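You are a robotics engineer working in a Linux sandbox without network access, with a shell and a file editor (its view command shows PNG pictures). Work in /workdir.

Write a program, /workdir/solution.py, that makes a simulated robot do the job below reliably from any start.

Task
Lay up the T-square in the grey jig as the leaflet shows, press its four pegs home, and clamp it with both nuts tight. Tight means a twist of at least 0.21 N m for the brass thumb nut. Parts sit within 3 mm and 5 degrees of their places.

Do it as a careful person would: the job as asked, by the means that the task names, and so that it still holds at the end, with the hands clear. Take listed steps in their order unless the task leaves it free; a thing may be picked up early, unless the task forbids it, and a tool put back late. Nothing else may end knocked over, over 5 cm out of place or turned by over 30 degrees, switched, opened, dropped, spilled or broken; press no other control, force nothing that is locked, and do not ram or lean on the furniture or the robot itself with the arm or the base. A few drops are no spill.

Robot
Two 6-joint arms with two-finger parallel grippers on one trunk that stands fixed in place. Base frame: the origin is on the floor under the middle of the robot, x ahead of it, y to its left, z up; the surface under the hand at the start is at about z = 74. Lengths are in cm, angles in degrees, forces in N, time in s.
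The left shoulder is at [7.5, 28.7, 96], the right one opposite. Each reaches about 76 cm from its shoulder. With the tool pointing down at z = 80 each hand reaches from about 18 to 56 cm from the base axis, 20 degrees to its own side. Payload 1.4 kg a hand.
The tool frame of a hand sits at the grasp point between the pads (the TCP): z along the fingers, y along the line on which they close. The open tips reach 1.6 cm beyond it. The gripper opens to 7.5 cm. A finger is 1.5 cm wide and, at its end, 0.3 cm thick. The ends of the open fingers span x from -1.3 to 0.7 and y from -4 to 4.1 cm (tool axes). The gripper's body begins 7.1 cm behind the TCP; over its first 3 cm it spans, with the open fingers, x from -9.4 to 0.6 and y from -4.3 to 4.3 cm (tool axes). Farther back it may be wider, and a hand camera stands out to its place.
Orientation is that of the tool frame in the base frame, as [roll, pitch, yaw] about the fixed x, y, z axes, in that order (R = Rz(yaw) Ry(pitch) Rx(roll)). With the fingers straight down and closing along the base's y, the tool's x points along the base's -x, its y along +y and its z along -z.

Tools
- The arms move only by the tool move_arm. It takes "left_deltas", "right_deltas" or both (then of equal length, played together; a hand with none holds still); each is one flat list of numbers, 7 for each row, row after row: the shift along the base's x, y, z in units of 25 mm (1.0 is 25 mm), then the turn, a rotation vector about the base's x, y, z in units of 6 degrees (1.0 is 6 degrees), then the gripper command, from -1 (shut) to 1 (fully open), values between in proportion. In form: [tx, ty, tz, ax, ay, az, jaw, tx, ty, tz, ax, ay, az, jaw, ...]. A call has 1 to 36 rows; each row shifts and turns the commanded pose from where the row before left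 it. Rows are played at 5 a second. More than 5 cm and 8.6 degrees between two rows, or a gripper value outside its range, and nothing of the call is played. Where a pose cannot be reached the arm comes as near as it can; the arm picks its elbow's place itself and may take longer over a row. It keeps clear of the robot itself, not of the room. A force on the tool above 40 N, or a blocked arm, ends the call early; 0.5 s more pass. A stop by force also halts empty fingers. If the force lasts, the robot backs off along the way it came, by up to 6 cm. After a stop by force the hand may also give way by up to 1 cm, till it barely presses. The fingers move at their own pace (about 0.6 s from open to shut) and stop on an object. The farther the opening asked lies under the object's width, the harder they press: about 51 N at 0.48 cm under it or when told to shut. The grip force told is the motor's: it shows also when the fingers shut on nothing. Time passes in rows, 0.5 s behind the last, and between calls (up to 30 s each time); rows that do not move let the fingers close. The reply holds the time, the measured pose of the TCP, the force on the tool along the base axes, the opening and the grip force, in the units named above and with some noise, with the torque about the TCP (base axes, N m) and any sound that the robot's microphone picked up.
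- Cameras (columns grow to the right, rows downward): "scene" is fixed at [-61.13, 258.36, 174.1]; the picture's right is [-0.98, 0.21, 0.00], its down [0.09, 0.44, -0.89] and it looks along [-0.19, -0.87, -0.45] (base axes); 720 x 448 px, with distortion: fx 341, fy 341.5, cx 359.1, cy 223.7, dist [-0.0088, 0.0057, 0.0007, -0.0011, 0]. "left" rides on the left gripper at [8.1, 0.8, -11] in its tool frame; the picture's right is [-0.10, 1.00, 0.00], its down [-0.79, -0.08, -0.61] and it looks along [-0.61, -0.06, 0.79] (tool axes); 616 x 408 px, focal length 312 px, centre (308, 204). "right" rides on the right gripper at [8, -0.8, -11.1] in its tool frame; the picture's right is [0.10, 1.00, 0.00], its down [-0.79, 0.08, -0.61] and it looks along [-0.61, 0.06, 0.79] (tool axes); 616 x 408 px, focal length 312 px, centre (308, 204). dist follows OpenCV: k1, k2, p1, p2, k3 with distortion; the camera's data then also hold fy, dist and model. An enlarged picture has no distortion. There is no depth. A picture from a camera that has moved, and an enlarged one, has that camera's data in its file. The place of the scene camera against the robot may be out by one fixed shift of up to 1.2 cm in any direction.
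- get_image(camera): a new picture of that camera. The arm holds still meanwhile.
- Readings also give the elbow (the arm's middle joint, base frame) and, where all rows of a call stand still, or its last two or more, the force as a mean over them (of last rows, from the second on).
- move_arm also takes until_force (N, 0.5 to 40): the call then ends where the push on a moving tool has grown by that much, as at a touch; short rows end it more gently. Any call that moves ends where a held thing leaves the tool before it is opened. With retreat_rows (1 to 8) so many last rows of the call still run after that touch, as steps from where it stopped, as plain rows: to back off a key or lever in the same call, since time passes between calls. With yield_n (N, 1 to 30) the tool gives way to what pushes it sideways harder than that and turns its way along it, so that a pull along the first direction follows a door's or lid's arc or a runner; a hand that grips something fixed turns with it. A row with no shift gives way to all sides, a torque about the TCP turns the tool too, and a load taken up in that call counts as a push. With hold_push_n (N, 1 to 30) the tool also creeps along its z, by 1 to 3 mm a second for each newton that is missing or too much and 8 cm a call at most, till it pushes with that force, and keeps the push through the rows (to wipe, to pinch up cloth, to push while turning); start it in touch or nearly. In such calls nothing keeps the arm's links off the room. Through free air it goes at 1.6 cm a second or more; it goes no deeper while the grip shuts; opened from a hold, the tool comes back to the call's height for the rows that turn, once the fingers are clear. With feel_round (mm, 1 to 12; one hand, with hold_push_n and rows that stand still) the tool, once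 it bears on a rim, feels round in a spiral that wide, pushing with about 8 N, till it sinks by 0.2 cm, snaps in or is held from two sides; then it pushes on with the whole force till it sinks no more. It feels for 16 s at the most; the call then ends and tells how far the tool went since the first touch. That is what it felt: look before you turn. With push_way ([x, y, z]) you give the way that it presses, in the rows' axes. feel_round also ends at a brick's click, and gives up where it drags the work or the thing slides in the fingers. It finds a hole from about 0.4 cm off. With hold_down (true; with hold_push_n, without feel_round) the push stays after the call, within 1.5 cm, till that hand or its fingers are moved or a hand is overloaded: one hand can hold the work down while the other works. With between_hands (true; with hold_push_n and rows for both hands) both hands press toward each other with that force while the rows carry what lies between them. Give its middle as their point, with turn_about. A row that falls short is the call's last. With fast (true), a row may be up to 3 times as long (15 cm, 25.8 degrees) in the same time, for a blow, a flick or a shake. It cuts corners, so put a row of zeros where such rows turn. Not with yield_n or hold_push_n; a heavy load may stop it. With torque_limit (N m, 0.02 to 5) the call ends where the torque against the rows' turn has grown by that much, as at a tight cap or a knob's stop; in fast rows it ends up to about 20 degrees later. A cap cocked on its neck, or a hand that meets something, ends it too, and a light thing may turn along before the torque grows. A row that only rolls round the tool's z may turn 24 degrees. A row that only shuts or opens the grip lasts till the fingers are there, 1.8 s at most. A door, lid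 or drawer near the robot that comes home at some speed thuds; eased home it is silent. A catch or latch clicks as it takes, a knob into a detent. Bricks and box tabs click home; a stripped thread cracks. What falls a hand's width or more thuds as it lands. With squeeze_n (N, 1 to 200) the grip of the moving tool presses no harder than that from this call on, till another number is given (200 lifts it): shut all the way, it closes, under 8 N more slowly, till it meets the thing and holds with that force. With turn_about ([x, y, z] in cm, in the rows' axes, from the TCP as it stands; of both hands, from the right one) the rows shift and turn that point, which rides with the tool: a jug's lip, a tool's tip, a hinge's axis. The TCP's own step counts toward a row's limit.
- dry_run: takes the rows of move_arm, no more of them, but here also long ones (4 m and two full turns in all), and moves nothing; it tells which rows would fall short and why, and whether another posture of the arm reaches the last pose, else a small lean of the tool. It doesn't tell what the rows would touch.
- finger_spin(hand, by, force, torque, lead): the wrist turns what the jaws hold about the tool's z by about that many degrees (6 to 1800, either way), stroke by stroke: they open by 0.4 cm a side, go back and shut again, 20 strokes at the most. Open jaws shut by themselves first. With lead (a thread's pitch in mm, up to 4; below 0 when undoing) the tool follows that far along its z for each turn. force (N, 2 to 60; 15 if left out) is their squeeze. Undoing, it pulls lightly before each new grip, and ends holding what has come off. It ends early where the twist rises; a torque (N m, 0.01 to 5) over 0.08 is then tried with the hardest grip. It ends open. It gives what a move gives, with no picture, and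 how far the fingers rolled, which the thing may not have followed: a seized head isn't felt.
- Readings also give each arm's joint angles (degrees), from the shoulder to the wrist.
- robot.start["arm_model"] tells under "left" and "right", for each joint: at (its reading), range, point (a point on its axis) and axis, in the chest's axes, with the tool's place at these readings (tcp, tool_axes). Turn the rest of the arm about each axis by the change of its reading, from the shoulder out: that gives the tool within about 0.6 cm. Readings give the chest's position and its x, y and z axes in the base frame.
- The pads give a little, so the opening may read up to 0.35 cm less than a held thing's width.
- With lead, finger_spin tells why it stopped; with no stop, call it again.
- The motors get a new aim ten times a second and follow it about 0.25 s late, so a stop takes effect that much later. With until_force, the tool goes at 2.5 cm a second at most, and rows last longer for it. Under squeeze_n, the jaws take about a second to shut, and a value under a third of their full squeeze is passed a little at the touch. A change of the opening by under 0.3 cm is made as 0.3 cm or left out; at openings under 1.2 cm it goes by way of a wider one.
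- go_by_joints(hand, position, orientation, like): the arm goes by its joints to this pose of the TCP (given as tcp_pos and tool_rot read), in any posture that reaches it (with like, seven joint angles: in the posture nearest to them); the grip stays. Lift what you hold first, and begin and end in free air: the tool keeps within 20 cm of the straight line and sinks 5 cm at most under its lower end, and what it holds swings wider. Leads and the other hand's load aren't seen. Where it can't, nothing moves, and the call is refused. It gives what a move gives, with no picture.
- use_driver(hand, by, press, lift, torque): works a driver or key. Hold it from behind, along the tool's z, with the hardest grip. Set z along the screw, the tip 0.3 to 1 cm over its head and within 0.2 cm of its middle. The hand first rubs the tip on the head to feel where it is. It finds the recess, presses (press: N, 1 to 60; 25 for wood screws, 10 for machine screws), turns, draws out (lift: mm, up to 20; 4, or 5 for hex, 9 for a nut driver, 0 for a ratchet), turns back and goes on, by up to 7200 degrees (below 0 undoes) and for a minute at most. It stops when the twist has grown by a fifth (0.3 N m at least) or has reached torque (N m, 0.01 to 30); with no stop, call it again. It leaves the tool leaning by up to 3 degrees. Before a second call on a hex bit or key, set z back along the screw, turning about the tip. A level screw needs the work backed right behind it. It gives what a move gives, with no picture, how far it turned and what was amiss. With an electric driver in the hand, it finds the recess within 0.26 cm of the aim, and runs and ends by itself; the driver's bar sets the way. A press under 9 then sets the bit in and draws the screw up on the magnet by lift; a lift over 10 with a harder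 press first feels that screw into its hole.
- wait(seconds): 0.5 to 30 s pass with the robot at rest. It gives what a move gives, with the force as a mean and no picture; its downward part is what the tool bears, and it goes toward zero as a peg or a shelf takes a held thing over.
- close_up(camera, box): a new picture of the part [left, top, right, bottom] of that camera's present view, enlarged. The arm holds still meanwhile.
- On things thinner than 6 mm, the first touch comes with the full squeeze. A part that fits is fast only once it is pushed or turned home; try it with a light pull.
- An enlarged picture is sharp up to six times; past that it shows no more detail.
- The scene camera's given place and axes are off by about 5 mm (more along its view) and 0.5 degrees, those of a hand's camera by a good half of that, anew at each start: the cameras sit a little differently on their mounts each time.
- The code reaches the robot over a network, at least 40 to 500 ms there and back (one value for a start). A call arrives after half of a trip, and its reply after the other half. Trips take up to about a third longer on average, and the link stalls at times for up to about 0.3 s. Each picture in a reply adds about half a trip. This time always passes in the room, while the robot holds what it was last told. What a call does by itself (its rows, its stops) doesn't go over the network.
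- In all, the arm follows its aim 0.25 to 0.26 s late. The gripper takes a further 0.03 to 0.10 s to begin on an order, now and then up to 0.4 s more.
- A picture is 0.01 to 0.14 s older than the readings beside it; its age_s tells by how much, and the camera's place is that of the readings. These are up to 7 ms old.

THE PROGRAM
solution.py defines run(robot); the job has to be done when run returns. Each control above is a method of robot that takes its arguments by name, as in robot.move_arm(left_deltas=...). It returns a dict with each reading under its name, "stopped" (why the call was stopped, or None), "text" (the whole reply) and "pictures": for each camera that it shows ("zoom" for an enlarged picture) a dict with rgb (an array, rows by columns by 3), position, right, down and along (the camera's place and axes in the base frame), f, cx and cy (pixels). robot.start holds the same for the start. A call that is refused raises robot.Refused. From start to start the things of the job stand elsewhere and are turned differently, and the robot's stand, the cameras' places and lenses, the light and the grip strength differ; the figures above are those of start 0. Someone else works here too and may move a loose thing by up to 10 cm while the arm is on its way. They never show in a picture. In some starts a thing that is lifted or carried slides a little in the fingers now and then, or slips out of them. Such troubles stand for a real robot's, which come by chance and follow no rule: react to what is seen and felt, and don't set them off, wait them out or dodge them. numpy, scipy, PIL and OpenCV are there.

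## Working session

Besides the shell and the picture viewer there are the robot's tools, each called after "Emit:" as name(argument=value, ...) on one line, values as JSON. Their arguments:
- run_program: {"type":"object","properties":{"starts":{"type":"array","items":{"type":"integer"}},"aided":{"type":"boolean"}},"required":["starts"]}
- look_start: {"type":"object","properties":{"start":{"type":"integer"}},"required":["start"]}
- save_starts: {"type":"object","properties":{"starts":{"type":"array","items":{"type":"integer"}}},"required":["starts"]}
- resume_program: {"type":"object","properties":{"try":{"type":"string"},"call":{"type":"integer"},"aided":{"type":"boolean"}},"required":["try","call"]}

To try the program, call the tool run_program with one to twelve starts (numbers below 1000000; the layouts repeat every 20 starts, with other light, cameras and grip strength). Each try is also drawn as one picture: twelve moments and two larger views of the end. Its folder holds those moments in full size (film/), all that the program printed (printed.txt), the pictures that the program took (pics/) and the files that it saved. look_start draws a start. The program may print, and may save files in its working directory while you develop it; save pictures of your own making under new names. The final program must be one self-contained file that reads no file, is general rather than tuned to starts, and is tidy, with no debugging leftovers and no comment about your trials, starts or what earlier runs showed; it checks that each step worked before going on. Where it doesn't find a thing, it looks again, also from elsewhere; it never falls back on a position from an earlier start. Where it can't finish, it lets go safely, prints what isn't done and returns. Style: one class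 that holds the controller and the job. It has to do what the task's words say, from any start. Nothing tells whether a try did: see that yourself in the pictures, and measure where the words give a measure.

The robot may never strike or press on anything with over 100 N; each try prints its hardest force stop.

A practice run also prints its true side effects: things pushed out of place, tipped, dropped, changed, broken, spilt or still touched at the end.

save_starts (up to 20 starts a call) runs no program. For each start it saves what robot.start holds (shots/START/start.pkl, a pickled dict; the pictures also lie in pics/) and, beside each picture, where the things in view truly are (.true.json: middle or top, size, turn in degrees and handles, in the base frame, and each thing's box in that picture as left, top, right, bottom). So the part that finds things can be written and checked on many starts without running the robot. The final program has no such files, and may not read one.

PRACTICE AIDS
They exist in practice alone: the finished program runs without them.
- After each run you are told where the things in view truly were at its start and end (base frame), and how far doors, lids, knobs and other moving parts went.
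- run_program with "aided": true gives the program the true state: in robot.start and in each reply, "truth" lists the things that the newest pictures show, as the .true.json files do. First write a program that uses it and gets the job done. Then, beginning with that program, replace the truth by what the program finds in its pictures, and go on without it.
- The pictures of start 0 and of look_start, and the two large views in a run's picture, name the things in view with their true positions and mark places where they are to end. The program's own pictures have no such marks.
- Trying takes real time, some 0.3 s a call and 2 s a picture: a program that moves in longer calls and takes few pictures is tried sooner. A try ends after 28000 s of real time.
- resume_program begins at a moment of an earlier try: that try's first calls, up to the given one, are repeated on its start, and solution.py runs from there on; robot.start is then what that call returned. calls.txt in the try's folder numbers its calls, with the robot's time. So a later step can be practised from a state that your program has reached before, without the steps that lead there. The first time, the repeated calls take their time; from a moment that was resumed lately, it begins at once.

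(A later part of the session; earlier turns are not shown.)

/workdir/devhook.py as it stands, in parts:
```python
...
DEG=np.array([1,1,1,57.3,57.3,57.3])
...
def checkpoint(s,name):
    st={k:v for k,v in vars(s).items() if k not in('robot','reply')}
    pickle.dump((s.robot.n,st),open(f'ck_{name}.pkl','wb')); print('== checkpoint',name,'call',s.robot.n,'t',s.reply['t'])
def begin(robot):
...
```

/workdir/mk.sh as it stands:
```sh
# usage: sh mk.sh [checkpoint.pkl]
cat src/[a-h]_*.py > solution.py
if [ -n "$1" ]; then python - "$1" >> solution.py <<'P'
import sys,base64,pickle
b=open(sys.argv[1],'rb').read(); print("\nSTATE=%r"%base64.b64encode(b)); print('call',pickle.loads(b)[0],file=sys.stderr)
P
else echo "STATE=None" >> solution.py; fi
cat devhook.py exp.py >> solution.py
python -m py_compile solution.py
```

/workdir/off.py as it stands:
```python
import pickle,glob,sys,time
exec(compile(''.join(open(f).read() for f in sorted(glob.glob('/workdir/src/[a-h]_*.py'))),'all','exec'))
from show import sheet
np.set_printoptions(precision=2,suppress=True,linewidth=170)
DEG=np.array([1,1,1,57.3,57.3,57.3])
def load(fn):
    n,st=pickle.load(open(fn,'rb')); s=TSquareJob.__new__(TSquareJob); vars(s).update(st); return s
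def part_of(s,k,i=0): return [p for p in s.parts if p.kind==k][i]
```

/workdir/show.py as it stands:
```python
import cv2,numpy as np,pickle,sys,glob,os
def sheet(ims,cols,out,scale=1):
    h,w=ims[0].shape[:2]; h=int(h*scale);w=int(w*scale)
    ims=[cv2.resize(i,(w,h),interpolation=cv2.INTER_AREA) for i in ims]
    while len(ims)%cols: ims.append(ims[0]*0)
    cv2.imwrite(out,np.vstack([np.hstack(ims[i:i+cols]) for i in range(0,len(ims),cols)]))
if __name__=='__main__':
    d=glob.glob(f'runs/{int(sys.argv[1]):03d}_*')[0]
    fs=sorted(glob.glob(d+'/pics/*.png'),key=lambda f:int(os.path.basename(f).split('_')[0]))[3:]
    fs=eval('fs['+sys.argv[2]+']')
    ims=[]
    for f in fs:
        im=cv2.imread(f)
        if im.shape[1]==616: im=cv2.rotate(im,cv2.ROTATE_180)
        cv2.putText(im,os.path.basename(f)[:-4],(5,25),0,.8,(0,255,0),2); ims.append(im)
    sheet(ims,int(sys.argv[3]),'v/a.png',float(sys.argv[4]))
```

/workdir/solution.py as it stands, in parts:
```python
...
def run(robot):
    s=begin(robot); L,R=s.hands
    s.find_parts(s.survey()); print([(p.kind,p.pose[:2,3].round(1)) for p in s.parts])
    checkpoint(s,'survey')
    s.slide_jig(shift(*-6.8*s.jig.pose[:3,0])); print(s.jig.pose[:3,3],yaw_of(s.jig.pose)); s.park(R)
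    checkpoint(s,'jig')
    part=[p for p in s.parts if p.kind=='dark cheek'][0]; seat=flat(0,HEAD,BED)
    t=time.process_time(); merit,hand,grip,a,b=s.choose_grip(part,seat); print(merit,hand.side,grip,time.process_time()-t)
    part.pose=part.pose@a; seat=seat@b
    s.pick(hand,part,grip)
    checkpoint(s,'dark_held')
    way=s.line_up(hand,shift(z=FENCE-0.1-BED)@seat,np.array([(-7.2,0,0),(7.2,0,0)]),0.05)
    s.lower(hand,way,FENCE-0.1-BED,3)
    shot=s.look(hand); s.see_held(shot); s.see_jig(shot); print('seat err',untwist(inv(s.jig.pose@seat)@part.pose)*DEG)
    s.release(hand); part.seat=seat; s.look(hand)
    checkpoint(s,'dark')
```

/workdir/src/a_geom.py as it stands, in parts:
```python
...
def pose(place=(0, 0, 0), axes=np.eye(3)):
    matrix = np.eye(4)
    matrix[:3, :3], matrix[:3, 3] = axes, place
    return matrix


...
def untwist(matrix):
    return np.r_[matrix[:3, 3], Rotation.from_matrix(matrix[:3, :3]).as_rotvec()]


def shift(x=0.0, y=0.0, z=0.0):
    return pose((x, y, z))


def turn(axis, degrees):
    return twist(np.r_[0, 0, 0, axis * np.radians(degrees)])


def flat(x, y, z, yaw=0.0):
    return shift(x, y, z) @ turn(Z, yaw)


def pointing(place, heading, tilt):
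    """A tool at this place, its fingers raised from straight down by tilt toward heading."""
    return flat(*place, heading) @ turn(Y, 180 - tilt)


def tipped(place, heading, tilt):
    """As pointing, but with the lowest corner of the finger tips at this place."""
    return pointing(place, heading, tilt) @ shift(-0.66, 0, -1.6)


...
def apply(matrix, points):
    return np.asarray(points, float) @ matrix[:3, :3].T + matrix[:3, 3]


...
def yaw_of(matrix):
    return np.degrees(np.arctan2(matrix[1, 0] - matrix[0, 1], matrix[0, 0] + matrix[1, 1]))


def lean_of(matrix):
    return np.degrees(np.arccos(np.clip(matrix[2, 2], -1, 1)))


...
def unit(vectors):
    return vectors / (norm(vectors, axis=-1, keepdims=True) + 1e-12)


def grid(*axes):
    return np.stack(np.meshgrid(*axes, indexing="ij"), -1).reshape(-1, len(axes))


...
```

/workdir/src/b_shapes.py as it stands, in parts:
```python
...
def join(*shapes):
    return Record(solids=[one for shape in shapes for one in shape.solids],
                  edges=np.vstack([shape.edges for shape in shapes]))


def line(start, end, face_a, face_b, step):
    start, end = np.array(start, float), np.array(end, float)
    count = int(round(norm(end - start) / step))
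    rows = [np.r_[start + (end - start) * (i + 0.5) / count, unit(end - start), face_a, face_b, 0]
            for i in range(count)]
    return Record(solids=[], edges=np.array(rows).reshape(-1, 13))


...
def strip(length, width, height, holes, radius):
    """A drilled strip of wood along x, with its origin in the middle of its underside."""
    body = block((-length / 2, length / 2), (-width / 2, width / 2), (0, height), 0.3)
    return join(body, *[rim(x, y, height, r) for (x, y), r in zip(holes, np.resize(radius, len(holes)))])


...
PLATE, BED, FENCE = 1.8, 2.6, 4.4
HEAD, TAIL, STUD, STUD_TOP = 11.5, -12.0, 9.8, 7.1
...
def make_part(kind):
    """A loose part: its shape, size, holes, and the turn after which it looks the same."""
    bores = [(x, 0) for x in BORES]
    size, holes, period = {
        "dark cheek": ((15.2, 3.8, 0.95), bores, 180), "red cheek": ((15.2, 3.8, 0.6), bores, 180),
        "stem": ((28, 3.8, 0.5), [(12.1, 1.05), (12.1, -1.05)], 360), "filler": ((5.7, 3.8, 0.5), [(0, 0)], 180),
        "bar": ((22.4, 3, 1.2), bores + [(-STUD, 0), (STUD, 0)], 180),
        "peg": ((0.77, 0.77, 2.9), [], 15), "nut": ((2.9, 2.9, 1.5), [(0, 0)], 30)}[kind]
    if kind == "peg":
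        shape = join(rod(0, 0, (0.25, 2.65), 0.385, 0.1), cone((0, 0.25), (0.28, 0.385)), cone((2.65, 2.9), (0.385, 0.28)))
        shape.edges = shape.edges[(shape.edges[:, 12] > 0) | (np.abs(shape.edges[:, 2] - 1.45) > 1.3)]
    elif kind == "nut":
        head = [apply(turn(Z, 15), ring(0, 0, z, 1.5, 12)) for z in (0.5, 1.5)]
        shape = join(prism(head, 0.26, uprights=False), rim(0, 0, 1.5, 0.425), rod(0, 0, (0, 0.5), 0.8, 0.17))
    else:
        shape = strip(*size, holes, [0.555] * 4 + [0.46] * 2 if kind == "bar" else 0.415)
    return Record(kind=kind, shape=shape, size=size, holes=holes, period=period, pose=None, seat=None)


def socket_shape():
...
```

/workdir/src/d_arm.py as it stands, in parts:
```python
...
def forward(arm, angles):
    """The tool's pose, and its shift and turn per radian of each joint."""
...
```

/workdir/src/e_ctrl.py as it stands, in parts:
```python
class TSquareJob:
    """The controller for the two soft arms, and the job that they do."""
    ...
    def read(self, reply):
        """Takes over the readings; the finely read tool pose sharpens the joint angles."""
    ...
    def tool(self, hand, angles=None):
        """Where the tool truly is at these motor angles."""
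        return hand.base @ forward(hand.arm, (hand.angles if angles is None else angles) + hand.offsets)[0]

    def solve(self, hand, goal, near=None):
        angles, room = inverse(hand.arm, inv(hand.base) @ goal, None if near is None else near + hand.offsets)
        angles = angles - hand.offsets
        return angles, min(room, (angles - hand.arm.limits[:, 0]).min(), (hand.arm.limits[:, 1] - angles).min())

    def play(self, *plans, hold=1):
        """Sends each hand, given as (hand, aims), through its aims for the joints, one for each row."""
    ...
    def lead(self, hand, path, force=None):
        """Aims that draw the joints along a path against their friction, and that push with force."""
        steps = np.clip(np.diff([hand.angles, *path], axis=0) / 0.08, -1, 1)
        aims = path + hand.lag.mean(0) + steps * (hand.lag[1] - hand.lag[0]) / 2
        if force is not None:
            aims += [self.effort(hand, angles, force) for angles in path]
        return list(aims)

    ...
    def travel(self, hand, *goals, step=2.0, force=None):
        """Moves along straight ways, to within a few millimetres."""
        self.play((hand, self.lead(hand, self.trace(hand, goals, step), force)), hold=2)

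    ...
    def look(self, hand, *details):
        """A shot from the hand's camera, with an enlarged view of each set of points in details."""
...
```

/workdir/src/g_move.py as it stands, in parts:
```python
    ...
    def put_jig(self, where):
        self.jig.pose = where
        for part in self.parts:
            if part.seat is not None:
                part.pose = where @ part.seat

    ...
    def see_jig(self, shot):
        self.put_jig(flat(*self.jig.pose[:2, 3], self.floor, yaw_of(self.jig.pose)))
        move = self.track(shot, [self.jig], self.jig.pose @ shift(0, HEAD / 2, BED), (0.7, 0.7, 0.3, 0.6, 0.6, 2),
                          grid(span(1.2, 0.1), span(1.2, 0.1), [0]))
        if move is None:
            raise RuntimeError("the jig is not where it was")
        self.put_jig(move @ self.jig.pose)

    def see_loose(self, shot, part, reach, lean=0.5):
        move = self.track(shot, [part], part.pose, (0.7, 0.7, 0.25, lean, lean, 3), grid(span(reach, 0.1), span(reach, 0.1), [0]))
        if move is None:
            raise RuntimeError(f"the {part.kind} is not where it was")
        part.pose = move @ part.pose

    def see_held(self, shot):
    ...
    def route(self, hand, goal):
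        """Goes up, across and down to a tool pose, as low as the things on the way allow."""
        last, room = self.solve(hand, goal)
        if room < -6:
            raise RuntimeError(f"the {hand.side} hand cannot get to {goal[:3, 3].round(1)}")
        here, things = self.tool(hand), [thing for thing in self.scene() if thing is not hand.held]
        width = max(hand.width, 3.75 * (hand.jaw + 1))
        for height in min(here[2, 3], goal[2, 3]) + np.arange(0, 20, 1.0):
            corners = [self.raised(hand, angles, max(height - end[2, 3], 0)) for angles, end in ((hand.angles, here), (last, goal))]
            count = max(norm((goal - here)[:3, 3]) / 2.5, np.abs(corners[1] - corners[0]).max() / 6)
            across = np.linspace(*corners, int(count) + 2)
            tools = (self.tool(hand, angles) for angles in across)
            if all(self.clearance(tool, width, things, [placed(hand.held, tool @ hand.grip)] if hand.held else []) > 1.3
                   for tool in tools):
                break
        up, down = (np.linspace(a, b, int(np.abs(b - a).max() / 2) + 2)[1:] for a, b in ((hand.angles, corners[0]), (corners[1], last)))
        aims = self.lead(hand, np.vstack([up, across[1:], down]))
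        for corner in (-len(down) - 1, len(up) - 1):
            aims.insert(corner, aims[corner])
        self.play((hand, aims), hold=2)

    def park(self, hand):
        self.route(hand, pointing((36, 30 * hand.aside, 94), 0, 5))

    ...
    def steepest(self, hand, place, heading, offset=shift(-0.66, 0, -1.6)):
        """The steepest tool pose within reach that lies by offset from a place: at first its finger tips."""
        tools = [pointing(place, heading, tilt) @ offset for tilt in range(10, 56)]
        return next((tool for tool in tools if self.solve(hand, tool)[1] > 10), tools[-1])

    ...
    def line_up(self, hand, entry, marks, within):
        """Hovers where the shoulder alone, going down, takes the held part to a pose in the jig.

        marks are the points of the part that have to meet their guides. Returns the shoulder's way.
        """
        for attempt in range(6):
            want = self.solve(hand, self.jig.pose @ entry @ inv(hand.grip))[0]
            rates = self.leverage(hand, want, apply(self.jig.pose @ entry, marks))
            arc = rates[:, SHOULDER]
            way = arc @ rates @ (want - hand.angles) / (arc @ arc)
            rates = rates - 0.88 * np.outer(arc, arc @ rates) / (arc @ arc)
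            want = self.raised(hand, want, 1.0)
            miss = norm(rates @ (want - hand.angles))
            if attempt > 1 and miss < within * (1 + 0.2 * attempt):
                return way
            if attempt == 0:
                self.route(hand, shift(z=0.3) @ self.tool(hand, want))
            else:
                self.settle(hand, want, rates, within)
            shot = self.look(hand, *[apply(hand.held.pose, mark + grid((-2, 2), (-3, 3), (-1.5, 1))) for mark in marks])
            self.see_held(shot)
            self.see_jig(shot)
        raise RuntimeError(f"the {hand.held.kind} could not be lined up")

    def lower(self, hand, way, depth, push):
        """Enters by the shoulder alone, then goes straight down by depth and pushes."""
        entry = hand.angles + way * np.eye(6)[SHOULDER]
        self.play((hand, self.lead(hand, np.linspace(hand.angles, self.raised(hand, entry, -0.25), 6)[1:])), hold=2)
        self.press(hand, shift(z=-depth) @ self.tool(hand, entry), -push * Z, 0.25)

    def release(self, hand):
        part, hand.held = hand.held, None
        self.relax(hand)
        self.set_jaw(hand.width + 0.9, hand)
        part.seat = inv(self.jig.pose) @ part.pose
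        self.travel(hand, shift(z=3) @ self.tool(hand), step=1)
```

View /workdir/v/a.png

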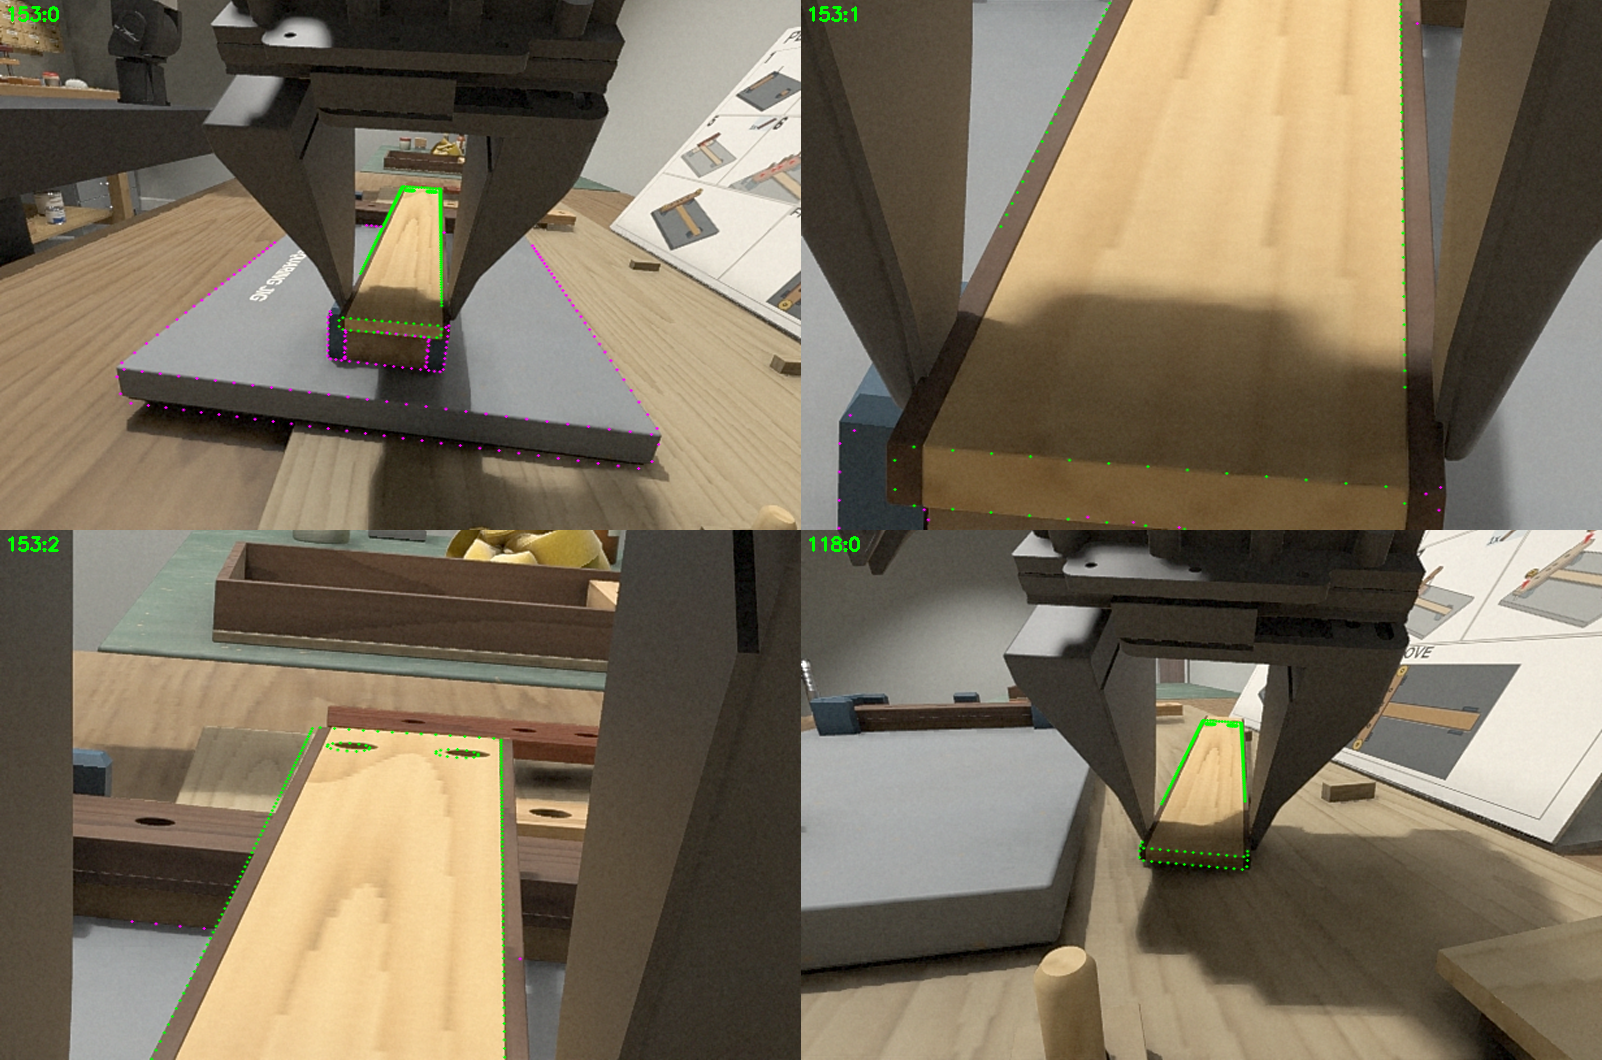

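```bash
cd /workdir && python - <<'E'
import re
p='src/b_shapes.py'; s=open(p).read()
s=s.replace("""        shape = strip(*size, holes, [0.555] * 4 + [0.46] * 2 if kind == "bar" else 0.415)
""","""        shape = strip(*size, holes, [0.555] * 4 + [0.46] * 2 if kind == "bar" else 0.415)
    if kind == "stem":
        shape = join(shape, *[line((-14, y, 0.5), (14, y, 0.5), Z, Z, 0.3) for y in (-1.65, 1.65)])
""")
open(p,'w').write(s)
p='src/g_move.py'; s=open(p).read()
s=re.sub(r'            print\("   seek".*\n','',s)
s=s.replace("""            if attempt > 1 and miss < within * (1 + 0.2 * attempt):
                return way
""","""            if attempt == 5 or attempt > 1 and miss < within * (1 + 0.2 * attempt):
                return way
""").replace("""        raise RuntimeError(f"the {hand.held.kind} could not be lined up")
""","")
s+='''
    def shove(self, hand, start, way):
        """Sets the shut finger tips down at a tool pose and pushes them along a level way and back."""
        hand.jaw = -1.0
        self.route(hand, shift(z=3) @ start)
        self.travel(hand, start, step=0.8)
        self.travel(hand, shift(*way) @ start, step=0.3)
        self.travel(hand, shift(*-0.8 * unit(way)) @ self.tool(hand), step=0.4)
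        self.travel(hand, shift(z=4) @ self.tool(hand), step=1)
'''
open(p,'w').write(s)
E
cat > exp.py <<'E'
_pl2=TSquareJob.play
def pl(s,*p,**k):
    _pl2(s,*p,**k); h=p[0][0]; print('    play',s.robot.n,apply(inv(s.jig.pose)@s.tool(h),[.66,0,1.6]),h.force,h.torque)
def err(s,part,seat): return untwist(inv(s.jig.pose@seat)@part.pose)*DEG
def run(robot):
    s=begin(robot); L,R=s.hands
    st=s.parts[0]
    seat=flat(0,HEAD+1.9-14,3.55,90)
    way=s.line_up(R,shift(0,-2,FENCE-0.1-3.55)@seat,np.array([(-11,0,0),(-2,0,0)]),0.07)
    checkpoint(s,'stem_up')
    TSquareJob.play=pl
    s.lower(R,way,FENCE-0.1-3.55,2)
    shot=s.look(R); s.see_held(shot); s.see_jig(shot); print('seat err',err(s,st,seat))
    s.release(R)
    shot=s.look(R); s.see_jig(shot); s.see_loose(shot,st,0.5); print('seat err',err(s,st,seat)); st.seat=inv(s.jig.pose)@st.pose
    checkpoint(s,'stem_down')
    short=-err(s,st,seat)[0]
    s.shove(R,s.jig.pose@tipped((0,HEAD+1.9-28-short-2.0,2.7),90,33),s.jig.pose[:3,1]*(short+1.0+0.7))
    TSquareJob.play=_pl2
    st.seat=seat; s.put_jig(s.jig.pose)
    head=apply(s.jig.pose,[0,HEAD,4])
    s.route(R,s.steepest(R,head,20,shift(2,0,-6)))
    shot=s.look(R,apply(s.jig.pose,grid((-8,8),(HEAD-3,HEAD+3),[4]))); s.see_jig(shot); s.see_loose(shot,st,0.8); print('seat err',err(s,st,seat),apply(inv(s.jig.pose)@st.pose,[14,0,0])); st.seat=inv(s.jig.pose)@st.pose
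    checkpoint(s,'stem_in')
E
sh mk.sh runs/022_start7/ck_stem_held.pkl
```

```text
call 118
```

Emit:
resume_program(try="022_start7", call=118)

```text
start 7: the program ran to its end; ended at 269 s after 30 calls; force stops 0; side effects: ts jig was pushed out of place; picture: runs/023_start7/film.png
truly, at the start (base frame, cm): dark head cheek middle [54.5, 24.0, 76.3], turned -90.0 degrees; long stem middle [70.9, -6.5, 76.0], turned -90.0 degrees; red head cheek middle [54.5, 32.0, 76.1], turned -90.0 degrees; clamping bar middle [57.5, 16.2, 76.4], turned -90.0 degrees; filler block middle [67.5, -29.0, 76.0], turned -90.0 degrees; filler block middle [67.5, -37.0, 76.0], turned -90.0 degrees; brass thumb nut middle [49.5, -29.0, 75.6], turned -90.0 degrees; brass thumb nut middle [49.5, -37.0, 75.6], turned -90.0 degrees; birch peg middle [58.0, -27.5, 76.3], turned -90.0 degrees; birch peg middle [58.0, -32.0, 76.3], turned -90.0 degrees; birch peg middle [58.0, -36.5, 76.3], turned -90.0 degrees; birch peg middle [58.0, -41.0, 76.3], turned -90.0 degrees; squaring jig middle [54.3, -6.5, 78.4], turned -90.0 degrees; square board middle [58.5, -5.0, 74.9], turned -90.0 degrees
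truly, at the end (base frame, cm): dark head cheek middle [48.0, 4.9, 78.0], turned -94.0 degrees; long stem middle [46.9, -7.1, 78.7], turned -93.0 degrees; red head cheek middle [54.5, 32.0, 76.1], turned -90.0 degrees; clamping bar middle [57.5, 16.2, 76.4], turned -90.0 degrees; filler block middle [67.5, -29.0, 76.0], turned -90.0 degrees; filler block middle [67.5, -37.0, 76.0], turned -90.0 degrees; brass thumb nut middle [49.5, -37.0, 75.6], turned -90.0 degrees; birch peg middle [58.0, -36.5, 76.3], turned -90.0 degrees; birch peg middle [58.0, -41.0, 76.3], turned -90.0 degrees; squaring jig middle [47.2, -6.6, 78.4], turned -94.0 degrees; square board middle [58.5, -5.0, 74.9], turned -90.0 degrees; square leaflet middle [85.9, -0.2, 87.3], turned -90.0 degrees
   see 122 r stem met 0.87 [ 0.21 -0.07 -0.45  0.11 -0.68  0.24] sd [0.01 0.   0.02]
   see 122 r jig met 0.68 [-0.22  0.05  0.03  0.29  0.3   0.25] sd [0.03 0.03 0.02]
   see 133 r stem met 0.89 [ 0.   -0.   -0.    0.04  0.12 -0.04] sd [0.01 0.   0.02]
   see 133 r jig met 0.69 [ 0.03 -0.03  0.05  0.26  0.17  0.05] sd [0.05 0.02 0.02]
== checkpoint stem_up call 133 t 240.8
    play 134 [ -0.04 -15.38   4.21] [0.4 0.2 0.7] [-0.05  0.01 -0.03]
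    play 135 [ -0.08 -15.36   3.61] [ 0.9 -1.5  5.5] [ 0.    0.09 -0.02]
   see 136 r stem met 0.87 [ 0.03 -0.02 -0.01  0.06 -0.54  0.08] sd [0.05 0.02 0.08]
   see 136 r jig met 0.72 [ 0.01  0.01 -0.09  0.28  0.44 -0.19] sd [0.04 0.04 0.03]
seat err [-2.12  0.02  0.1  -1.17 -0.02  0.  ]
    play 137 [  0.05 -15.42   3.84] [-0.2  1.   2.5] [0.   0.03 0.01]
    play 138 [  0.05 -15.38   3.84] [ 0.7 -0.6 -0.3] [-0.02  0.01  0.01]
    play 139 [  0.3  -15.3    7.11] [ 0.3  0.6 -1.1] [ 0.02 -0.06 -0.02]
   see 140 r jig met 0.77 [ 0.18 -0.03  0.05  0.21  0.23 -0.14] sd [0.03 0.03 0.03]
   see 140 r stem met 0.87 [ 0.02  0.03 -0.04  0.16  0.1   0.17] sd [0.08 0.01 0.04]
seat err [-2.1   0.05  0.05 -1.01  0.08  0.17]
== checkpoint stem_down call 140 t 251.1
    play 141 [ -0.2  -18.95   5.48] [-0.2 -0.4 -0.5] [-0.02 -0.01 -0.01]
    play 142 [ -0.67 -18.88   2.21] [-0.5 -0.2  0.8] [-0.03  0.02 -0.01]
    play 143 [  0.31 -15.57   2.85] [-2.3 -2.5  1.8] [0.05 0.   0.05]
    play 144 [  0.02 -16.6    2.82] [ 0.5  0.1 -0.7] [ 0.02 -0.01 -0.04]
    play 145 [ -0.02 -16.57   7.01] [-0.9 -0.1 -1.3] [-0.02  0.03  0.  ]
   see 148 r jig met 0.77 [ 0.18 -0.12  0.33  0.28 -0.03 -0.33] sd [0.01 0.01 0.02]
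   see 148 r stem met 0.91 [ 0.06  0.18 -0.12 -0.24 -0.14  1.18] sd [0.05 0.07 0.09]
seat err [ 0.06  0.18 -0.12 -0.24 -0.14  1.18] [-0.47 13.45  3.46]
== checkpoint stem_in call 148 t 268.6
```

```bash
cd /workdir && cat > t10.py <<'E'
from off import *
rows=[]
for f in sorted(glob.glob('runs/0*/trk.pkl')):
    for n,side,path,aim,fin,lag,held in pickle.load(open(f,'rb')):
        if len(path)<3: continue
        last=path[-1]-path[-2]; tot=path[-1]-path[0]
        rows.append((f[5:8],n,side,last,tot,fin-path[-1],aim-fin,lag,len(path)))
print(len(rows))
for r in rows[-45:]:
    print(r[0],r[1],r[2][0],r[8],'step',r[3],'err',r[5],'lag',r[6])
print(rows[-1][7])
E
python t10.py
```

```text
17
022 92 r 4 step [0. 0. 0. 0. 0. 0.] err [-0.14  0.64  0.55  0.03 -0.17 -0.05] lag [ 0.14 -0.64 -0.55 -0.03  0.17  0.05]
022 94 r 9 step [0. 0. 0. 0. 0. 0.] err [-0.28  1.37 -1.15  0.83  0.08 -0.24] lag [ 0.28 -1.37  1.15 -0.83 -0.08  0.24]
022 98 r 4 step [ 0.    2.18 -6.71  4.53 -0.   -0.  ] err [-0.06  2.09  0.34  1.84  0.03 -0.06] lag [ 0.06 -0.59 -1.64 -0.84 -0.03  0.06]
022 99 r 10 step [0. 0. 0. 0. 0. 0.] err [-0.08  0.32  0.12  1.22 -0.13 -0.08] lag [ 0.08 -0.32 -0.12 -1.22  0.13  0.08]
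022 101 r 14 step [0. 0. 0. 0. 0. 0.] err [-0.21  0.9  -0.87  0.46  0.65  0.28] lag [ 0.21 -0.9   0.87 -0.46 -0.65 -0.28]
022 103 r 6 step [ 0.23  2.14 -2.67  0.36 -0.25  0.12] err [-0.36 -2.84  5.09 -1.08  0.52 -0.02] lag [ 0.76  4.34 -6.39  2.08 -1.22  0.65]
022 117 r 5 step [ 0.   -0.46  0.    0.78  0.01  0.06] err [-0.02 -0.28  3.71 -0.94 -0.03  0.26] lag [ 0.1  -1.22 -3.35  1.94  0.68  0.77]
022 119 r 21 step [0.   1.17 0.   0.   0.   0.  ] err [ 0.01  0.87  0.8  -0.13  0.53  0.08] lag [ 0.06  0.63 -0.44 -0.23 -0.04  0.23]
023 119 r 21 step [0.   1.17 0.   0.   0.   0.  ] err [ 0.08  0.79  0.92 -0.31  0.45  0.37] lag [-0.    0.71 -0.56 -0.05  0.04 -0.07]
023 134 r 6 step [0.   0.32 0.   0.   0.   0.  ] err [-0.05  0.01  0.06 -0.18 -0.01  0.01] lag [ 0.1   1.07  0.3   0.09 -0.14  0.11]
023 139 r 4 step [-0.   -1.04 -0.89  1.93 -0.    0.  ] err [ 0.03  0.02 -0.7   0.36  0.01  0.01] lag [ 0.02 -1.52 -0.6   0.64 -0.16  0.12]
023 141 r 5 step [0. 0. 0. 0. 0. 0.] err [-0.12  0.24  0.03  0.25  0.55  0.3 ] lag [ 0.17 -0.45  0.33 -0.33 -0.7  -0.17]
023 142 r 5 step [ 0.03  0.85  0.46 -1.44 -0.14 -0.07] err [-0.04  0.04  1.17 -0.27  0.35 -0.21] lag [ 0.27  1.03  0.85 -0.9  -1.29 -0.37]
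023 143 r 15 step [ 0.39  0.01 -0.11 -0.23  0.02  0.48] err [-0.7   0.1  -0.76  0.75  0.71  0.25] lag [ 1.2  -0.07 -0.54 -1.92 -0.69  0.63]
023 144 r 3 step [-0.58 -0.01  0.01  0.36 -0.05 -0.68] err [-0.22 -0.02  0.01  0.8   0.12 -0.22] lag [-0.18 -0.33  0.52  0.2  -0.75 -0.41]
023 145 r 5 step [-0.   -1.01 -0.91  1.92 -0.    0.  ] err [ 0.06 -0.04 -0.45  0.68  0.09  0.1 ] lag [-0.01 -1.46 -0.85  0.32 -0.24  0.02]
023 146 r 20 step [0. 0. 0. 0. 0. 0.] err [ 0.1  -0.81  0.72 -0.25 -0.65 -0.43] lag [-0.05  0.6  -0.36  0.16  0.5   0.56]
[[-0.4  -1.5  -1.3  -1.18 -0.94 -0.63]
 [ 0.51  1.07  2.02  1.    0.65  0.88]]
```

```bash
cd /workdir && python - <<'E'
p='src/g_move.py'; s=open(p).read()
a=s.index("        up, down = (np.linspace(a, b, int(np.abs"); b=s.index("    def park(")
s=s[:a]+'''        up, down = (np.linspace(a, b, int(np.ceil(np.abs(b - a).max() / 2)) + 1)[1:]
                    for a, b in ((hand.angles, corners[0]), (corners[1], last)))
        aims = self.lead(hand, np.vstack([up, across[1:], down]))
        for corner in (len(aims) - len(down), len(up)):
            aims[corner:corner] = aims[corner - 1:corner]
        self.play((hand, aims), hold=2)

'''+s[b:]
open(p,'w').write(s)
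E
cat > exp.py <<'E'
def run(robot):
    s=begin(robot); rng=np.random.default_rng(1); D=[]
    for h in s.hands:
        h.jaw=-1
        k=0
        while k<26:
            g=pointing((rng.uniform(38,66),h.aside*rng.uniform(-5,38),rng.uniform(87,91)),rng.uniform(-40,60)*-h.aside,rng.uniform(0,42))
            q,room=s.solve(h,g)
            if room<8: continue
            k+=1
            try:
                s.travel(h,shift(z=3)@s.tool(h) if 0 else g,step=2.5)
                for i in range(5):
                    sp=rng.choice([.15,.4,1.0]); d=np.where(np.abs(h.angles-q)>1.5,np.sign(q-h.angles),rng.choice([-1,1],6))*sp*rng.uniform(.7,1.3,6)
                    path=h.angles+np.outer(np.arange(1,6 if sp<.9 else 4),d); q0=h.angles.copy()
                    s.play((h,s.lead(h,path)),hold=2)
                    D.append((h.side,q0,d,path[-1],h.aim.copy(),h.angles.copy(),h.force,h.torque))
            except RuntimeError as e: print(e)
        s.travel(h,pointing((36,30*h.aside,96),0,5),step=3)
    pickle.dump((D,[h.arm for h in s.hands]),open('fric.pkl','wb'))
E
sh mk.sh
```

```text
(no output)
```

Emit:
run_program(starts=[7,2,3,4])

```text
start 7: the program ran to its end; ended at 674 s after 310 calls; force stops 0; side effects: none; picture: runs/024_start7/film.png
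truly, at the start (base frame, cm): dark head cheek middle [54.5, 24.0, 76.3], turned -90.0 degrees; long stem middle [70.9, -6.5, 76.0], turned -90.0 degrees; red head cheek middle [54.5, 32.0, 76.1], turned -90.0 degrees; clamping bar middle [57.5, 16.2, 76.4], turned -90.0 degrees; filler block middle [67.5, -29.0, 76.0], turned -90.0 degrees; filler block middle [67.5, -37.0, 76.0], turned -90.0 degrees; brass thumb nut middle [49.5, -29.0, 75.6], turned -90.0 degrees; brass thumb nut middle [49.5, -37.0, 75.6], turned -90.0 degrees; birch peg middle [58.0, -27.5, 76.3], turned -90.0 degrees; birch peg middle [58.0, -32.0, 76.3], turned -90.0 degrees; birch peg middle [58.0, -36.5, 76.3], turned -90.0 degrees; birch peg middle [58.0, -41.0, 76.3], turned -90.0 degrees; squaring jig middle [54.3, -6.5, 78.4], turned -90.0 degrees; square board middle [58.5, -5.0, 74.9], turned -90.0 degrees
truly, at the end (base frame, cm): dark head cheek middle [54.5, 24.0, 76.3], turned -90.0 degrees; long stem middle [70.9, -6.5, 76.0], turned -90.0 degrees; red head cheek middle [54.5, 32.0, 76.1], turned -90.0 degrees; clamping bar middle [57.5, 16.2, 76.4], turned -90.0 degrees; filler block middle [67.5, -29.0, 76.0], turned -90.0 degrees; filler block middle [67.5, -37.0, 76.0], turned -90.0 degrees; brass thumb nut middle [49.5, -29.0, 75.6], turned -90.0 degrees; brass thumb nut middle [49.5, -37.0, 75.6], turned -90.0 degrees; birch peg middle [58.0, -27.5, 76.3], turned -90.0 degrees; birch peg middle [58.0, -32.0, 76.3], turned -90.0 degrees; birch peg middle [58.0, -36.5, 76.3], turned -90.0 degrees; birch peg middle [58.0, -41.0, 76.3], turned -90.0 degrees; squaring jig middle [54.3, -6.5, 78.4], turned -90.0 degrees; square board middle [58.5, -5.0, 74.9], turned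 -90.0 degrees
   [stop] 67 stopped in row 14 (left hand): the arm was blocked; the commanded pose is now the measured one
a move ended early: stopped in row 14 (left hand): the arm was blocked; the commanded pose is now the measured one

start 2: the program ran to its end; ended at 639 s after 310 calls; force stops 0; side effects: none; picture: runs/024_start2/film.png
truly, at the start (base frame, cm): dark head cheek middle [54.5, 24.0, 76.3], turned -90.0 degrees; long stem middle [70.9, -6.5, 76.0], turned -90.0 degrees; red head cheek middle [54.5, 32.0, 76.1], turned -90.0 degrees; clamping bar middle [57.5, 16.2, 76.4], turned -90.0 degrees; filler block middle [67.5, -29.0, 76.0], turned -90.0 degrees; filler block middle [67.5, -37.0, 76.0], turned -90.0 degrees; brass thumb nut middle [49.5, -29.0, 75.6], turned -90.0 degrees; brass thumb nut middle [49.5, -37.0, 75.6], turned -90.0 degrees; birch peg middle [58.0, -27.5, 76.3], turned -90.0 degrees; birch peg middle [58.0, -32.0, 76.3], turned -90.0 degrees; birch peg middle [58.0, -36.5, 76.3], turned -90.0 degrees; birch peg middle [58.0, -41.0, 76.3], turned -90.0 degrees; squaring jig middle [54.3, -6.5, 78.4], turned -90.0 degrees; square board middle [58.5, -5.0, 74.9], turned -90.0 degrees
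truly, at the end (base frame, cm): dark head cheek middle [54.5, 24.0, 76.3], turned -90.0 degrees; long stem middle [70.9, -6.5, 76.0], turned -90.0 degrees; red head cheek middle [54.5, 32.0, 76.1], turned -90.0 degrees; clamping bar middle [57.5, 16.2, 76.4], turned -90.0 degrees; filler block middle [67.5, -37.0, 76.0], turned -90.0 degrees; brass thumb nut middle [49.5, -29.0, 75.6], turned -90.0 degrees; brass thumb nut middle [49.5, -37.0, 75.6], turned -90.0 degrees; birch peg middle [58.0, -32.0, 76.3], turned -90.0 degrees; birch peg middle [58.0, -36.5, 76.3], turned -90.0 degrees; birch peg middle [58.0, -41.0, 76.3], turned -90.0 degrees; squaring jig middle [54.3, -6.5, 78.4], turned -90.0 degrees; square board middle [58.5, -5.0, 74.9], turned -90.0 degrees
   [stop] 67 stopped in row 14 (left hand): the arm was blocked; the commanded pose is now the measured one
a move ended early: stopped in row 14 (left hand): the arm was blocked; the commanded pose is now the measured one

start 3: the program ran to its end; ended at 696 s after 314 calls; force stops 0; side effects: none; picture: runs/024_start3/film.png
truly, at the start (base frame, cm): dark head cheek middle [54.5, 24.0, 76.3], turned -90.0 degrees; long stem middle [70.9, -6.5, 76.0], turned -90.0 degrees; red head cheek middle [54.5, 32.0, 76.1], turned -90.0 degrees; clamping bar middle [57.5, 16.2, 76.4], turned -90.0 degrees; filler block middle [67.5, -29.0, 76.0], turned -90.0 degrees; filler block middle [67.5, -37.0, 76.0], turned -90.0 degrees; brass thumb nut middle [49.5, -29.0, 75.6], turned -90.0 degrees; brass thumb nut middle [49.5, -37.0, 75.6], turned -90.0 degrees; birch peg middle [58.0, -27.5, 76.3], turned -90.0 degrees; birch peg middle [58.0, -32.0, 76.3], turned -90.0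 degrees; birch peg middle [58.0, -36.5, 76.3], turned -90.0 degrees; birch peg middle [58.0, -41.0, 76.3], turned -90.0 degrees; squaring jig middle [54.3, -6.5, 78.4], turned -90.0 degrees; square board middle [58.5, -5.0, 74.9], turned -90.0 degrees
truly, at the end (base frame, cm): dark head cheek middle [54.5, 24.0, 76.3], turned -90.0 degrees; long stem middle [70.9, -6.5, 76.0], turned -90.0 degrees; red head cheek middle [54.5, 32.0, 76.1], turned -90.0 degrees; clamping bar middle [57.5, 16.2, 76.4], turned -90.0 degrees; filler block middle [67.5, -29.0, 76.0], turned -90.0 degrees; filler block middle [67.5, -37.0, 76.0], turned -90.0 degrees; brass thumb nut middle [49.5, -29.0, 75.6], turned -90.0 degrees; brass thumb nut middle [49.5, -37.0, 75.6], turned -90.0 degrees; birch peg middle [58.0, -27.5, 76.3], turned -90.0 degrees; birch peg middle [58.0, -32.0, 76.3], turned -90.0 degrees; birch peg middle [58.0, -36.5, 76.3], turned -90.0 degrees; birch peg middle [58.0, -41.0, 76.3], turned -90.0 degrees; squaring jig middle [54.3, -6.5, 78.4], turned -90.0 degrees; square board middle [58.5, -5.0, 74.9], turned -90.0 degrees

start 4: the program ran to its end; ended at 663 s after 314 calls; force stops 0; side effects: none; picture: runs/024_start4/film.png
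truly, at the start (base frame, cm): dark head cheek middle [54.5, 24.0, 76.3], turned -90.0 degrees; long stem middle [70.9, -6.5, 76.0], turned -90.0 degrees; red head cheek middle [54.5, 32.0, 76.1], turned -90.0 degrees; clamping bar middle [57.5, 16.2, 76.4], turned -90.0 degrees; filler block middle [67.5, -29.0, 76.0], turned -90.0 degrees; filler block middle [67.5, -37.0, 76.0], turned -90.0 degrees; brass thumb nut middle [49.5, -29.0, 75.6], turned -90.0 degrees; brass thumb nut middle [49.5, -37.0, 75.6], turned -90.0 degrees; birch peg middle [58.0, -27.5, 76.3], turned -90.0 degrees; birch peg middle [58.0, -32.0, 76.3], turned -90.0 degrees; birch peg middle [58.0, -36.5, 76.3], turned -90.0 degrees; birch peg middle [58.0, -41.0, 76.3], turned -90.0 degrees; squaring jig middle [54.3, -6.5, 78.4], turned -90.0 degrees; square board middle [58.5, -5.0, 74.9], turned -90.0 degrees
truly, at the end (base frame, cm): dark head cheek middle [54.5, 24.0, 76.3], turned -90.0 degrees; long stem middle [70.9, -6.5, 76.0], turned -90.0 degrees; red head cheek middle [54.5, 32.0, 76.1], turned -90.0 degrees; clamping bar middle [57.5, 16.2, 76.4], turned -90.0 degrees; filler block middle [67.5, -29.0, 76.0], turned -90.0 degrees; filler block middle [67.5, -37.0, 76.0], turned -90.0 degrees; brass thumb nut middle [49.5, -29.0, 75.6], turned -90.0 degrees; brass thumb nut middle [49.5, -37.0, 75.6], turned -90.0 degrees; birch peg middle [58.0, -27.5, 76.3], turned -90.0 degrees; birch peg middle [58.0, -32.0, 76.3], turned -90.0 degrees; birch peg middle [58.0, -36.5, 76.3], turned -90.0 degrees; birch peg middle [58.0, -41.0, 76.3], turned -90.0 degrees; squaring jig middle [54.3, -6.5, 78.4], turned -90.0 degrees; square board middle [58.5, -5.0, 74.9], turned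 -90.0 degrees
```

```bash
cd /workdir && sed -n 64,70p runs/024_start7/calls.txt | cut -c1-400; cat > t10.py <<'E'
from off import *
for st in (7,2,3,4):
    D,arms=pickle.load(open(f'runs/024_start{st}/fric.pkl','rb'))
    if st in(7,3):
      for i in (54,55,59,60):
        d=D[i]; T=forward(arms[0],d[5])[0]; print(st,i,d[0],d[5],T[:3,3],yaw_of(T@turn(Y,180)),180-lean_of(T))
    for si,side in enumerate(('left','right')):
        R=[d for d in D if d[0]==side]; arm=arms[si]
        q=np.array([d[5] for d in R]); lag=np.array([d[4]-d[5] for d in R]); dd=np.array([d[2] for d in R]); mv=np.array([d[5]-d[1] for d in R])
        # load proxies
        G=[]
        for a in q:
            T,J=forward(arm,a); G.append(J[2])
        G=np.array(G)/30
        out=[]
        for j in range(6):
            ok=np.abs(mv[:,j])>.15; sg=np.sign(dd[ok,j]); y=lag[ok,j]
            res=[]
            for A in (np.c_[sg,sg*0+1],np.c_[sg,sg*0+1,dd[ok,j]],np.c_[sg,sg*0+1,dd[ok,j],sg*np.abs(G[ok,j]),G[ok,j]]):
                c=np.linalg.lstsq(A,y,rcond=None)[0]; res.append(np.std(y-A@c))
            c0=np.linalg.lstsq(np.c_[sg,sg*0+1],y,rcond=None)[0]
            print(st,side[0],'J',j+1,'n',ok.sum(),c0,'sd',np.array(res),'c',c,'G',G[:,j].min().round(2),G[:,j].max().round(2))
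E
python t10.py
```

```text
64 143.6 s move_arm
65 145.7 s move_arm
66 147.8 s move_arm
67 151.8 s move_arm
68 152.8 s go_by_joints
69 156.3 s move_arm
70 158.5 s move_arm
7 54 left [ -2.83  69.2   21.    65.68 110.01  31.32] [63.27 36.36 88.03] 38.46756718634146 30.945494375077487
7 55 left [ 28.17  37.1   85.41  46.18 117.2   59.98] [47.09 12.76 85.07] 34.55099017990718 29.288846483404456
7 59 left [ 30.08  33.92  80.15  46.52 122.12  62.42] [49.85 10.99 90.52] 37.972187287443816 36.98847297837085
7 60 left [  5.31  34.93  80.49  35.58 101.2   19.68] [55.79 27.14 89.56] 17.274745991100517 30.906951565785505
7 l J 1 n 125 [ 0.38 -0.07] sd [0.1 0.1 0.1] c [ 0.42 -0.07 -0.06  0.    0.  ] G 0.0 0.0
7 l J 2 n 124 [ 1.23 -0.16] sd [0.38 0.37 0.3 ] c [ 0.21  0.6  -0.18  0.8   0.54] G -2.0 -0.95
7 l J 3 n 125 [0.93 0.01] sd [0.75 0.75 0.74] c [ 0.34 -0.82  0.25  0.49 -0.89] G -1.26 -0.61
7 l J 4 n 123 [ 0.91 -0.16] sd [0.38 0.38 0.36] c [ 0.83 -0.13 -0.13  0.91  0.17] G -0.43 0.2
7 l J 5 n 125 [ 0.58 -0.03] sd [0.17 0.17 0.15] c [ 0.54 -0.03 -0.06  0.95  0.53] G -0.12 0.26
7 l J 6 n 125 [ 0.59 -0.12] sd [0.13 0.13 0.13] c [ 0.61 -0.12  0.   -3.85  0.77] G -0.02 0.03
7 r J 1 n 130 [ 0.28 -0.07] sd [0.1  0.09 0.09] c [ 0.33 -0.07 -0.1   0.    0.  ] G 0.0 0.0
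7 r J 2 n 130 [ 1.3  -0.06] sd [0.24 0.23 0.2 ] c [ 0.42  0.03 -0.17  0.7   0.06] G -1.7 -1.03
7 r J 3 n 129 [ 0.95 -0.27] sd [0.33 0.33 0.32] c [ 0.57 -0.12  0.1   0.34  0.16] G -1.19 -0.64
7 r J 4 n 130 [0.73 0.05] sd [0.32 0.32 0.29] c [ 0.61  0.01 -0.09  1.02 -0.33] G -0.41 0.19
7 r J 5 n 130 [ 0.71 -0.05] sd [0.14 0.14 0.14] c [ 0.66 -0.05  0.09  0.19  0.08] G -0.15 0.13
7 r J 6 n 130 [0.6  0.08] sd [0.13 0.13 0.12] c [ 0.6   0.07  0.03 -4.72 -2.48] G -0.01 0.01
2 l J 1 n 125 [ 0.31 -0.03] sd [0.13 0.12 0.12] c [ 0.37 -0.02 -0.11  0.    0.  ] G 0.0 0.0
2 l J 2 n 124 [ 1.31 -0.17] sd [0.34 0.34 0.27] c [ 0.21 -0.01 -0.19  0.86  0.11] G -1.98 -0.96
2 l J 3 n 125 [ 0.82 -0.16] sd [0.61 0.61 0.6 ] c [ 0.98 -0.67  0.25 -0.31 -0.54] G -1.27 -0.61
2 l J 4 n 124 [0.77 0.05] sd [0.32 0.32 0.3 ] c [ 0.6   0.04  0.03  0.87 -0.09] G -0.46 0.19
2 l J 5 n 125 [ 0.61 -0.07] sd [0.15 0.15 0.13] c [ 0.52 -0.08 -0.02  1.26  0.36] G -0.12 0.26
2 l J 6 n 125 [0.55 0.01] sd [0.18 0.18 0.17] c [ 0.56 -0.    0.03 -2.36 -8.24] G -0.02 0.03
2 r J 1 n 130 [ 0.29 -0.03] sd [0.1 0.1 0.1] c [ 0.34 -0.04 -0.09  0.    0.  ] G 0.0 0.0
2 r J 2 n 129 [1.34 0.09] sd [0.22 0.22 0.2 ] c [ 0.66  0.13 -0.08  0.52  0.03] G -1.7 -1.01
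2 r J 3 n 130 [ 0.84 -0.38] sd [0.27 0.27 0.25] c [ 0.27 -0.56 -0.04  0.63 -0.2 ] G -1.2 -0.65
2 r J 4 n 130 [ 0.86 -0.01] sd [0.25 0.25 0.23] c [ 0.78 -0.02 -0.11  0.81 -0.04] G -0.41 0.18
2 r J 5 n 130 [0.63 0.02] sd [0.14 0.14 0.13] c [ 0.63  0.01 -0.   -0.24  1.12] G -0.15 0.13
2 r J 6 n 130 [ 0.62 -0.06] sd [0.14 0.14 0.14] c [ 0.63 -0.06 -0.06  5.76 -4.48] G -0.01 0.01
3 54 left [ -2.65  58.52  31.71  58.51 109.98  30.17] [63.91 36.29 93.38] 38.454202045653325 36.54539467350506
3 55 left [ -0.85  22.79  91.92  51.22  83.69 -30.11] [45.18 30.96 91.17] -30.039817464771655 15.393166572141865
3 59 left [  2.41  20.59  90.34  52.01  85.8  -28.32] [45.71 29.21 93.36] -31.36208541819671 17.56186603341814
3 60 left [35.72 32.81 85.82 21.79 85.9  -4.9 ] [48.26 -1.37 90.42] -42.09866825601481 39.76205566953169
3 l J 1 n 130 [0.31 0.01] sd [0.1 0.1 0.1] c [ 0.36  0.01 -0.09  0.    0.  ] G -0.0 -0.0
3 l J 2 n 130 [ 1.37 -0.01] sd [0.27 0.26 0.21] c [ 0.51  0.1  -0.09  0.6   0.07] G -2.0 -0.95
3 l J 3 n 130 [ 0.9  -0.35] sd [0.35 0.35 0.34] c [ 1.18  0.06  0.05 -0.33  0.43] G -1.23 -0.67
3 l J 4 n 130 [0.89 0.02] sd [0.28 0.28 0.27] c [ 0.77 -0.03  0.04  0.57 -0.32] G -0.43 0.16
3 l J 5 n 129 [0.76 0.05] sd [0.15 0.15 0.14] c [0.72 0.05 0.   0.56 0.4 ] G -0.17 0.21
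3 l J 6 n 130 [0.54 0.02] sd [0.15 0.15 0.15] c [ 0.54  0.01  0.1  -8.79 -3.14] G -0.02 0.02
3 r J 1 n 130 [ 0.3  -0.14] sd [0.1 0.1 0.1] c [ 0.34 -0.14 -0.08  0.    0.  ] G -0.0 -0.0
3 r J 2 n 130 [ 1.33 -0.04] sd [0.26 0.25 0.21] c [ 0.62  0.13 -0.16  0.54  0.11] G -1.95 -0.97
3 r J 3 n 129 [ 0.9 -0.2] sd [0.34 0.34 0.34] c [ 0.78 -0.42 -0.    0.12 -0.23] G -1.33 -0.65
3 r J 4 n 130 [ 0.82 -0.25] sd [0.29 0.29 0.27] c [ 0.64 -0.22  0.09  0.83  0.07] G -0.5 0.17
3 r J 5 n 130 [0.56 0.05] sd [0.18 0.18 0.16] c [ 0.52  0.03 -0.    0.51  1.6 ] G -0.08 0.11
3 r J 6 n 130 [ 0.68 -0.2 ] sd [0.15 0.15 0.14] c [ 0.68 -0.2  -0.    0.22  3.43] G -0.02 0.02
4 l J 1 n 130 [ 0.42 -0.05] sd [0.12 0.11 0.11] c [ 0.48 -0.05 -0.13  0.    0.  ] G -0.0 -0.0
4 l J 2 n 128 [ 1.29 -0.32] sd [0.34 0.34 0.27] c [ 0.23  0.13 -0.07  0.73  0.3 ] G -2.0 -0.96
4 l J 3 n 130 [0.79 0.28] sd [0.56 0.56 0.55] c [ 0.93 -0.64  0.02 -0.14 -0.94] G -1.22 -0.66
4 l J 4 n 129 [ 0.8  -0.31] sd [0.38 0.38 0.37] c [ 0.63 -0.21  0.13  0.51  0.5 ] G -0.4 0.17
4 l J 5 n 130 [0.65 0.01] sd [0.16 0.16 0.14] c [0.59 0.01 0.02 0.6  0.79] G -0.18 0.21
4 l J 6 n 130 [ 0.63 -0.1 ] sd [0.14 0.14 0.14] c [ 0.65 -0.1   0.02 -6.04  0.53] G -0.02 0.02
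4 r J 1 n 130 [ 0.4  -0.13] sd [0.12 0.11 0.11] c [ 0.43 -0.13 -0.06  0.    0.  ] G -0.0 -0.0
4 r J 2 n 126 [ 1.38 -0.4 ] sd [0.31 0.3  0.28] c [ 0.79  0.02 -0.07  0.43  0.28] G -1.99 -1.02
4 r J 3 n 130 [0.86 0.17] sd [0.48 0.47 0.47] c [ 0.81 -0.07 -0.14  0.13 -0.26] G -1.3 -0.61
4 r J 4 n 130 [ 0.76 -0.04] sd [0.33 0.33 0.3 ] c [ 0.55 -0.06  0.06  1.   -0.13] G -0.47 0.2
4 r J 5 n 130 [ 0.61 -0.14] sd [0.14 0.14 0.14] c [ 0.58 -0.15 -0.01  0.82  0.14] G -0.08 0.12
4 r J 6 n 130 [ 0.5  -0.16] sd [0.15 0.15 0.14] c [ 0.55 -0.17 -0.06 -4.31  4.52] G -0.02 0.02
```

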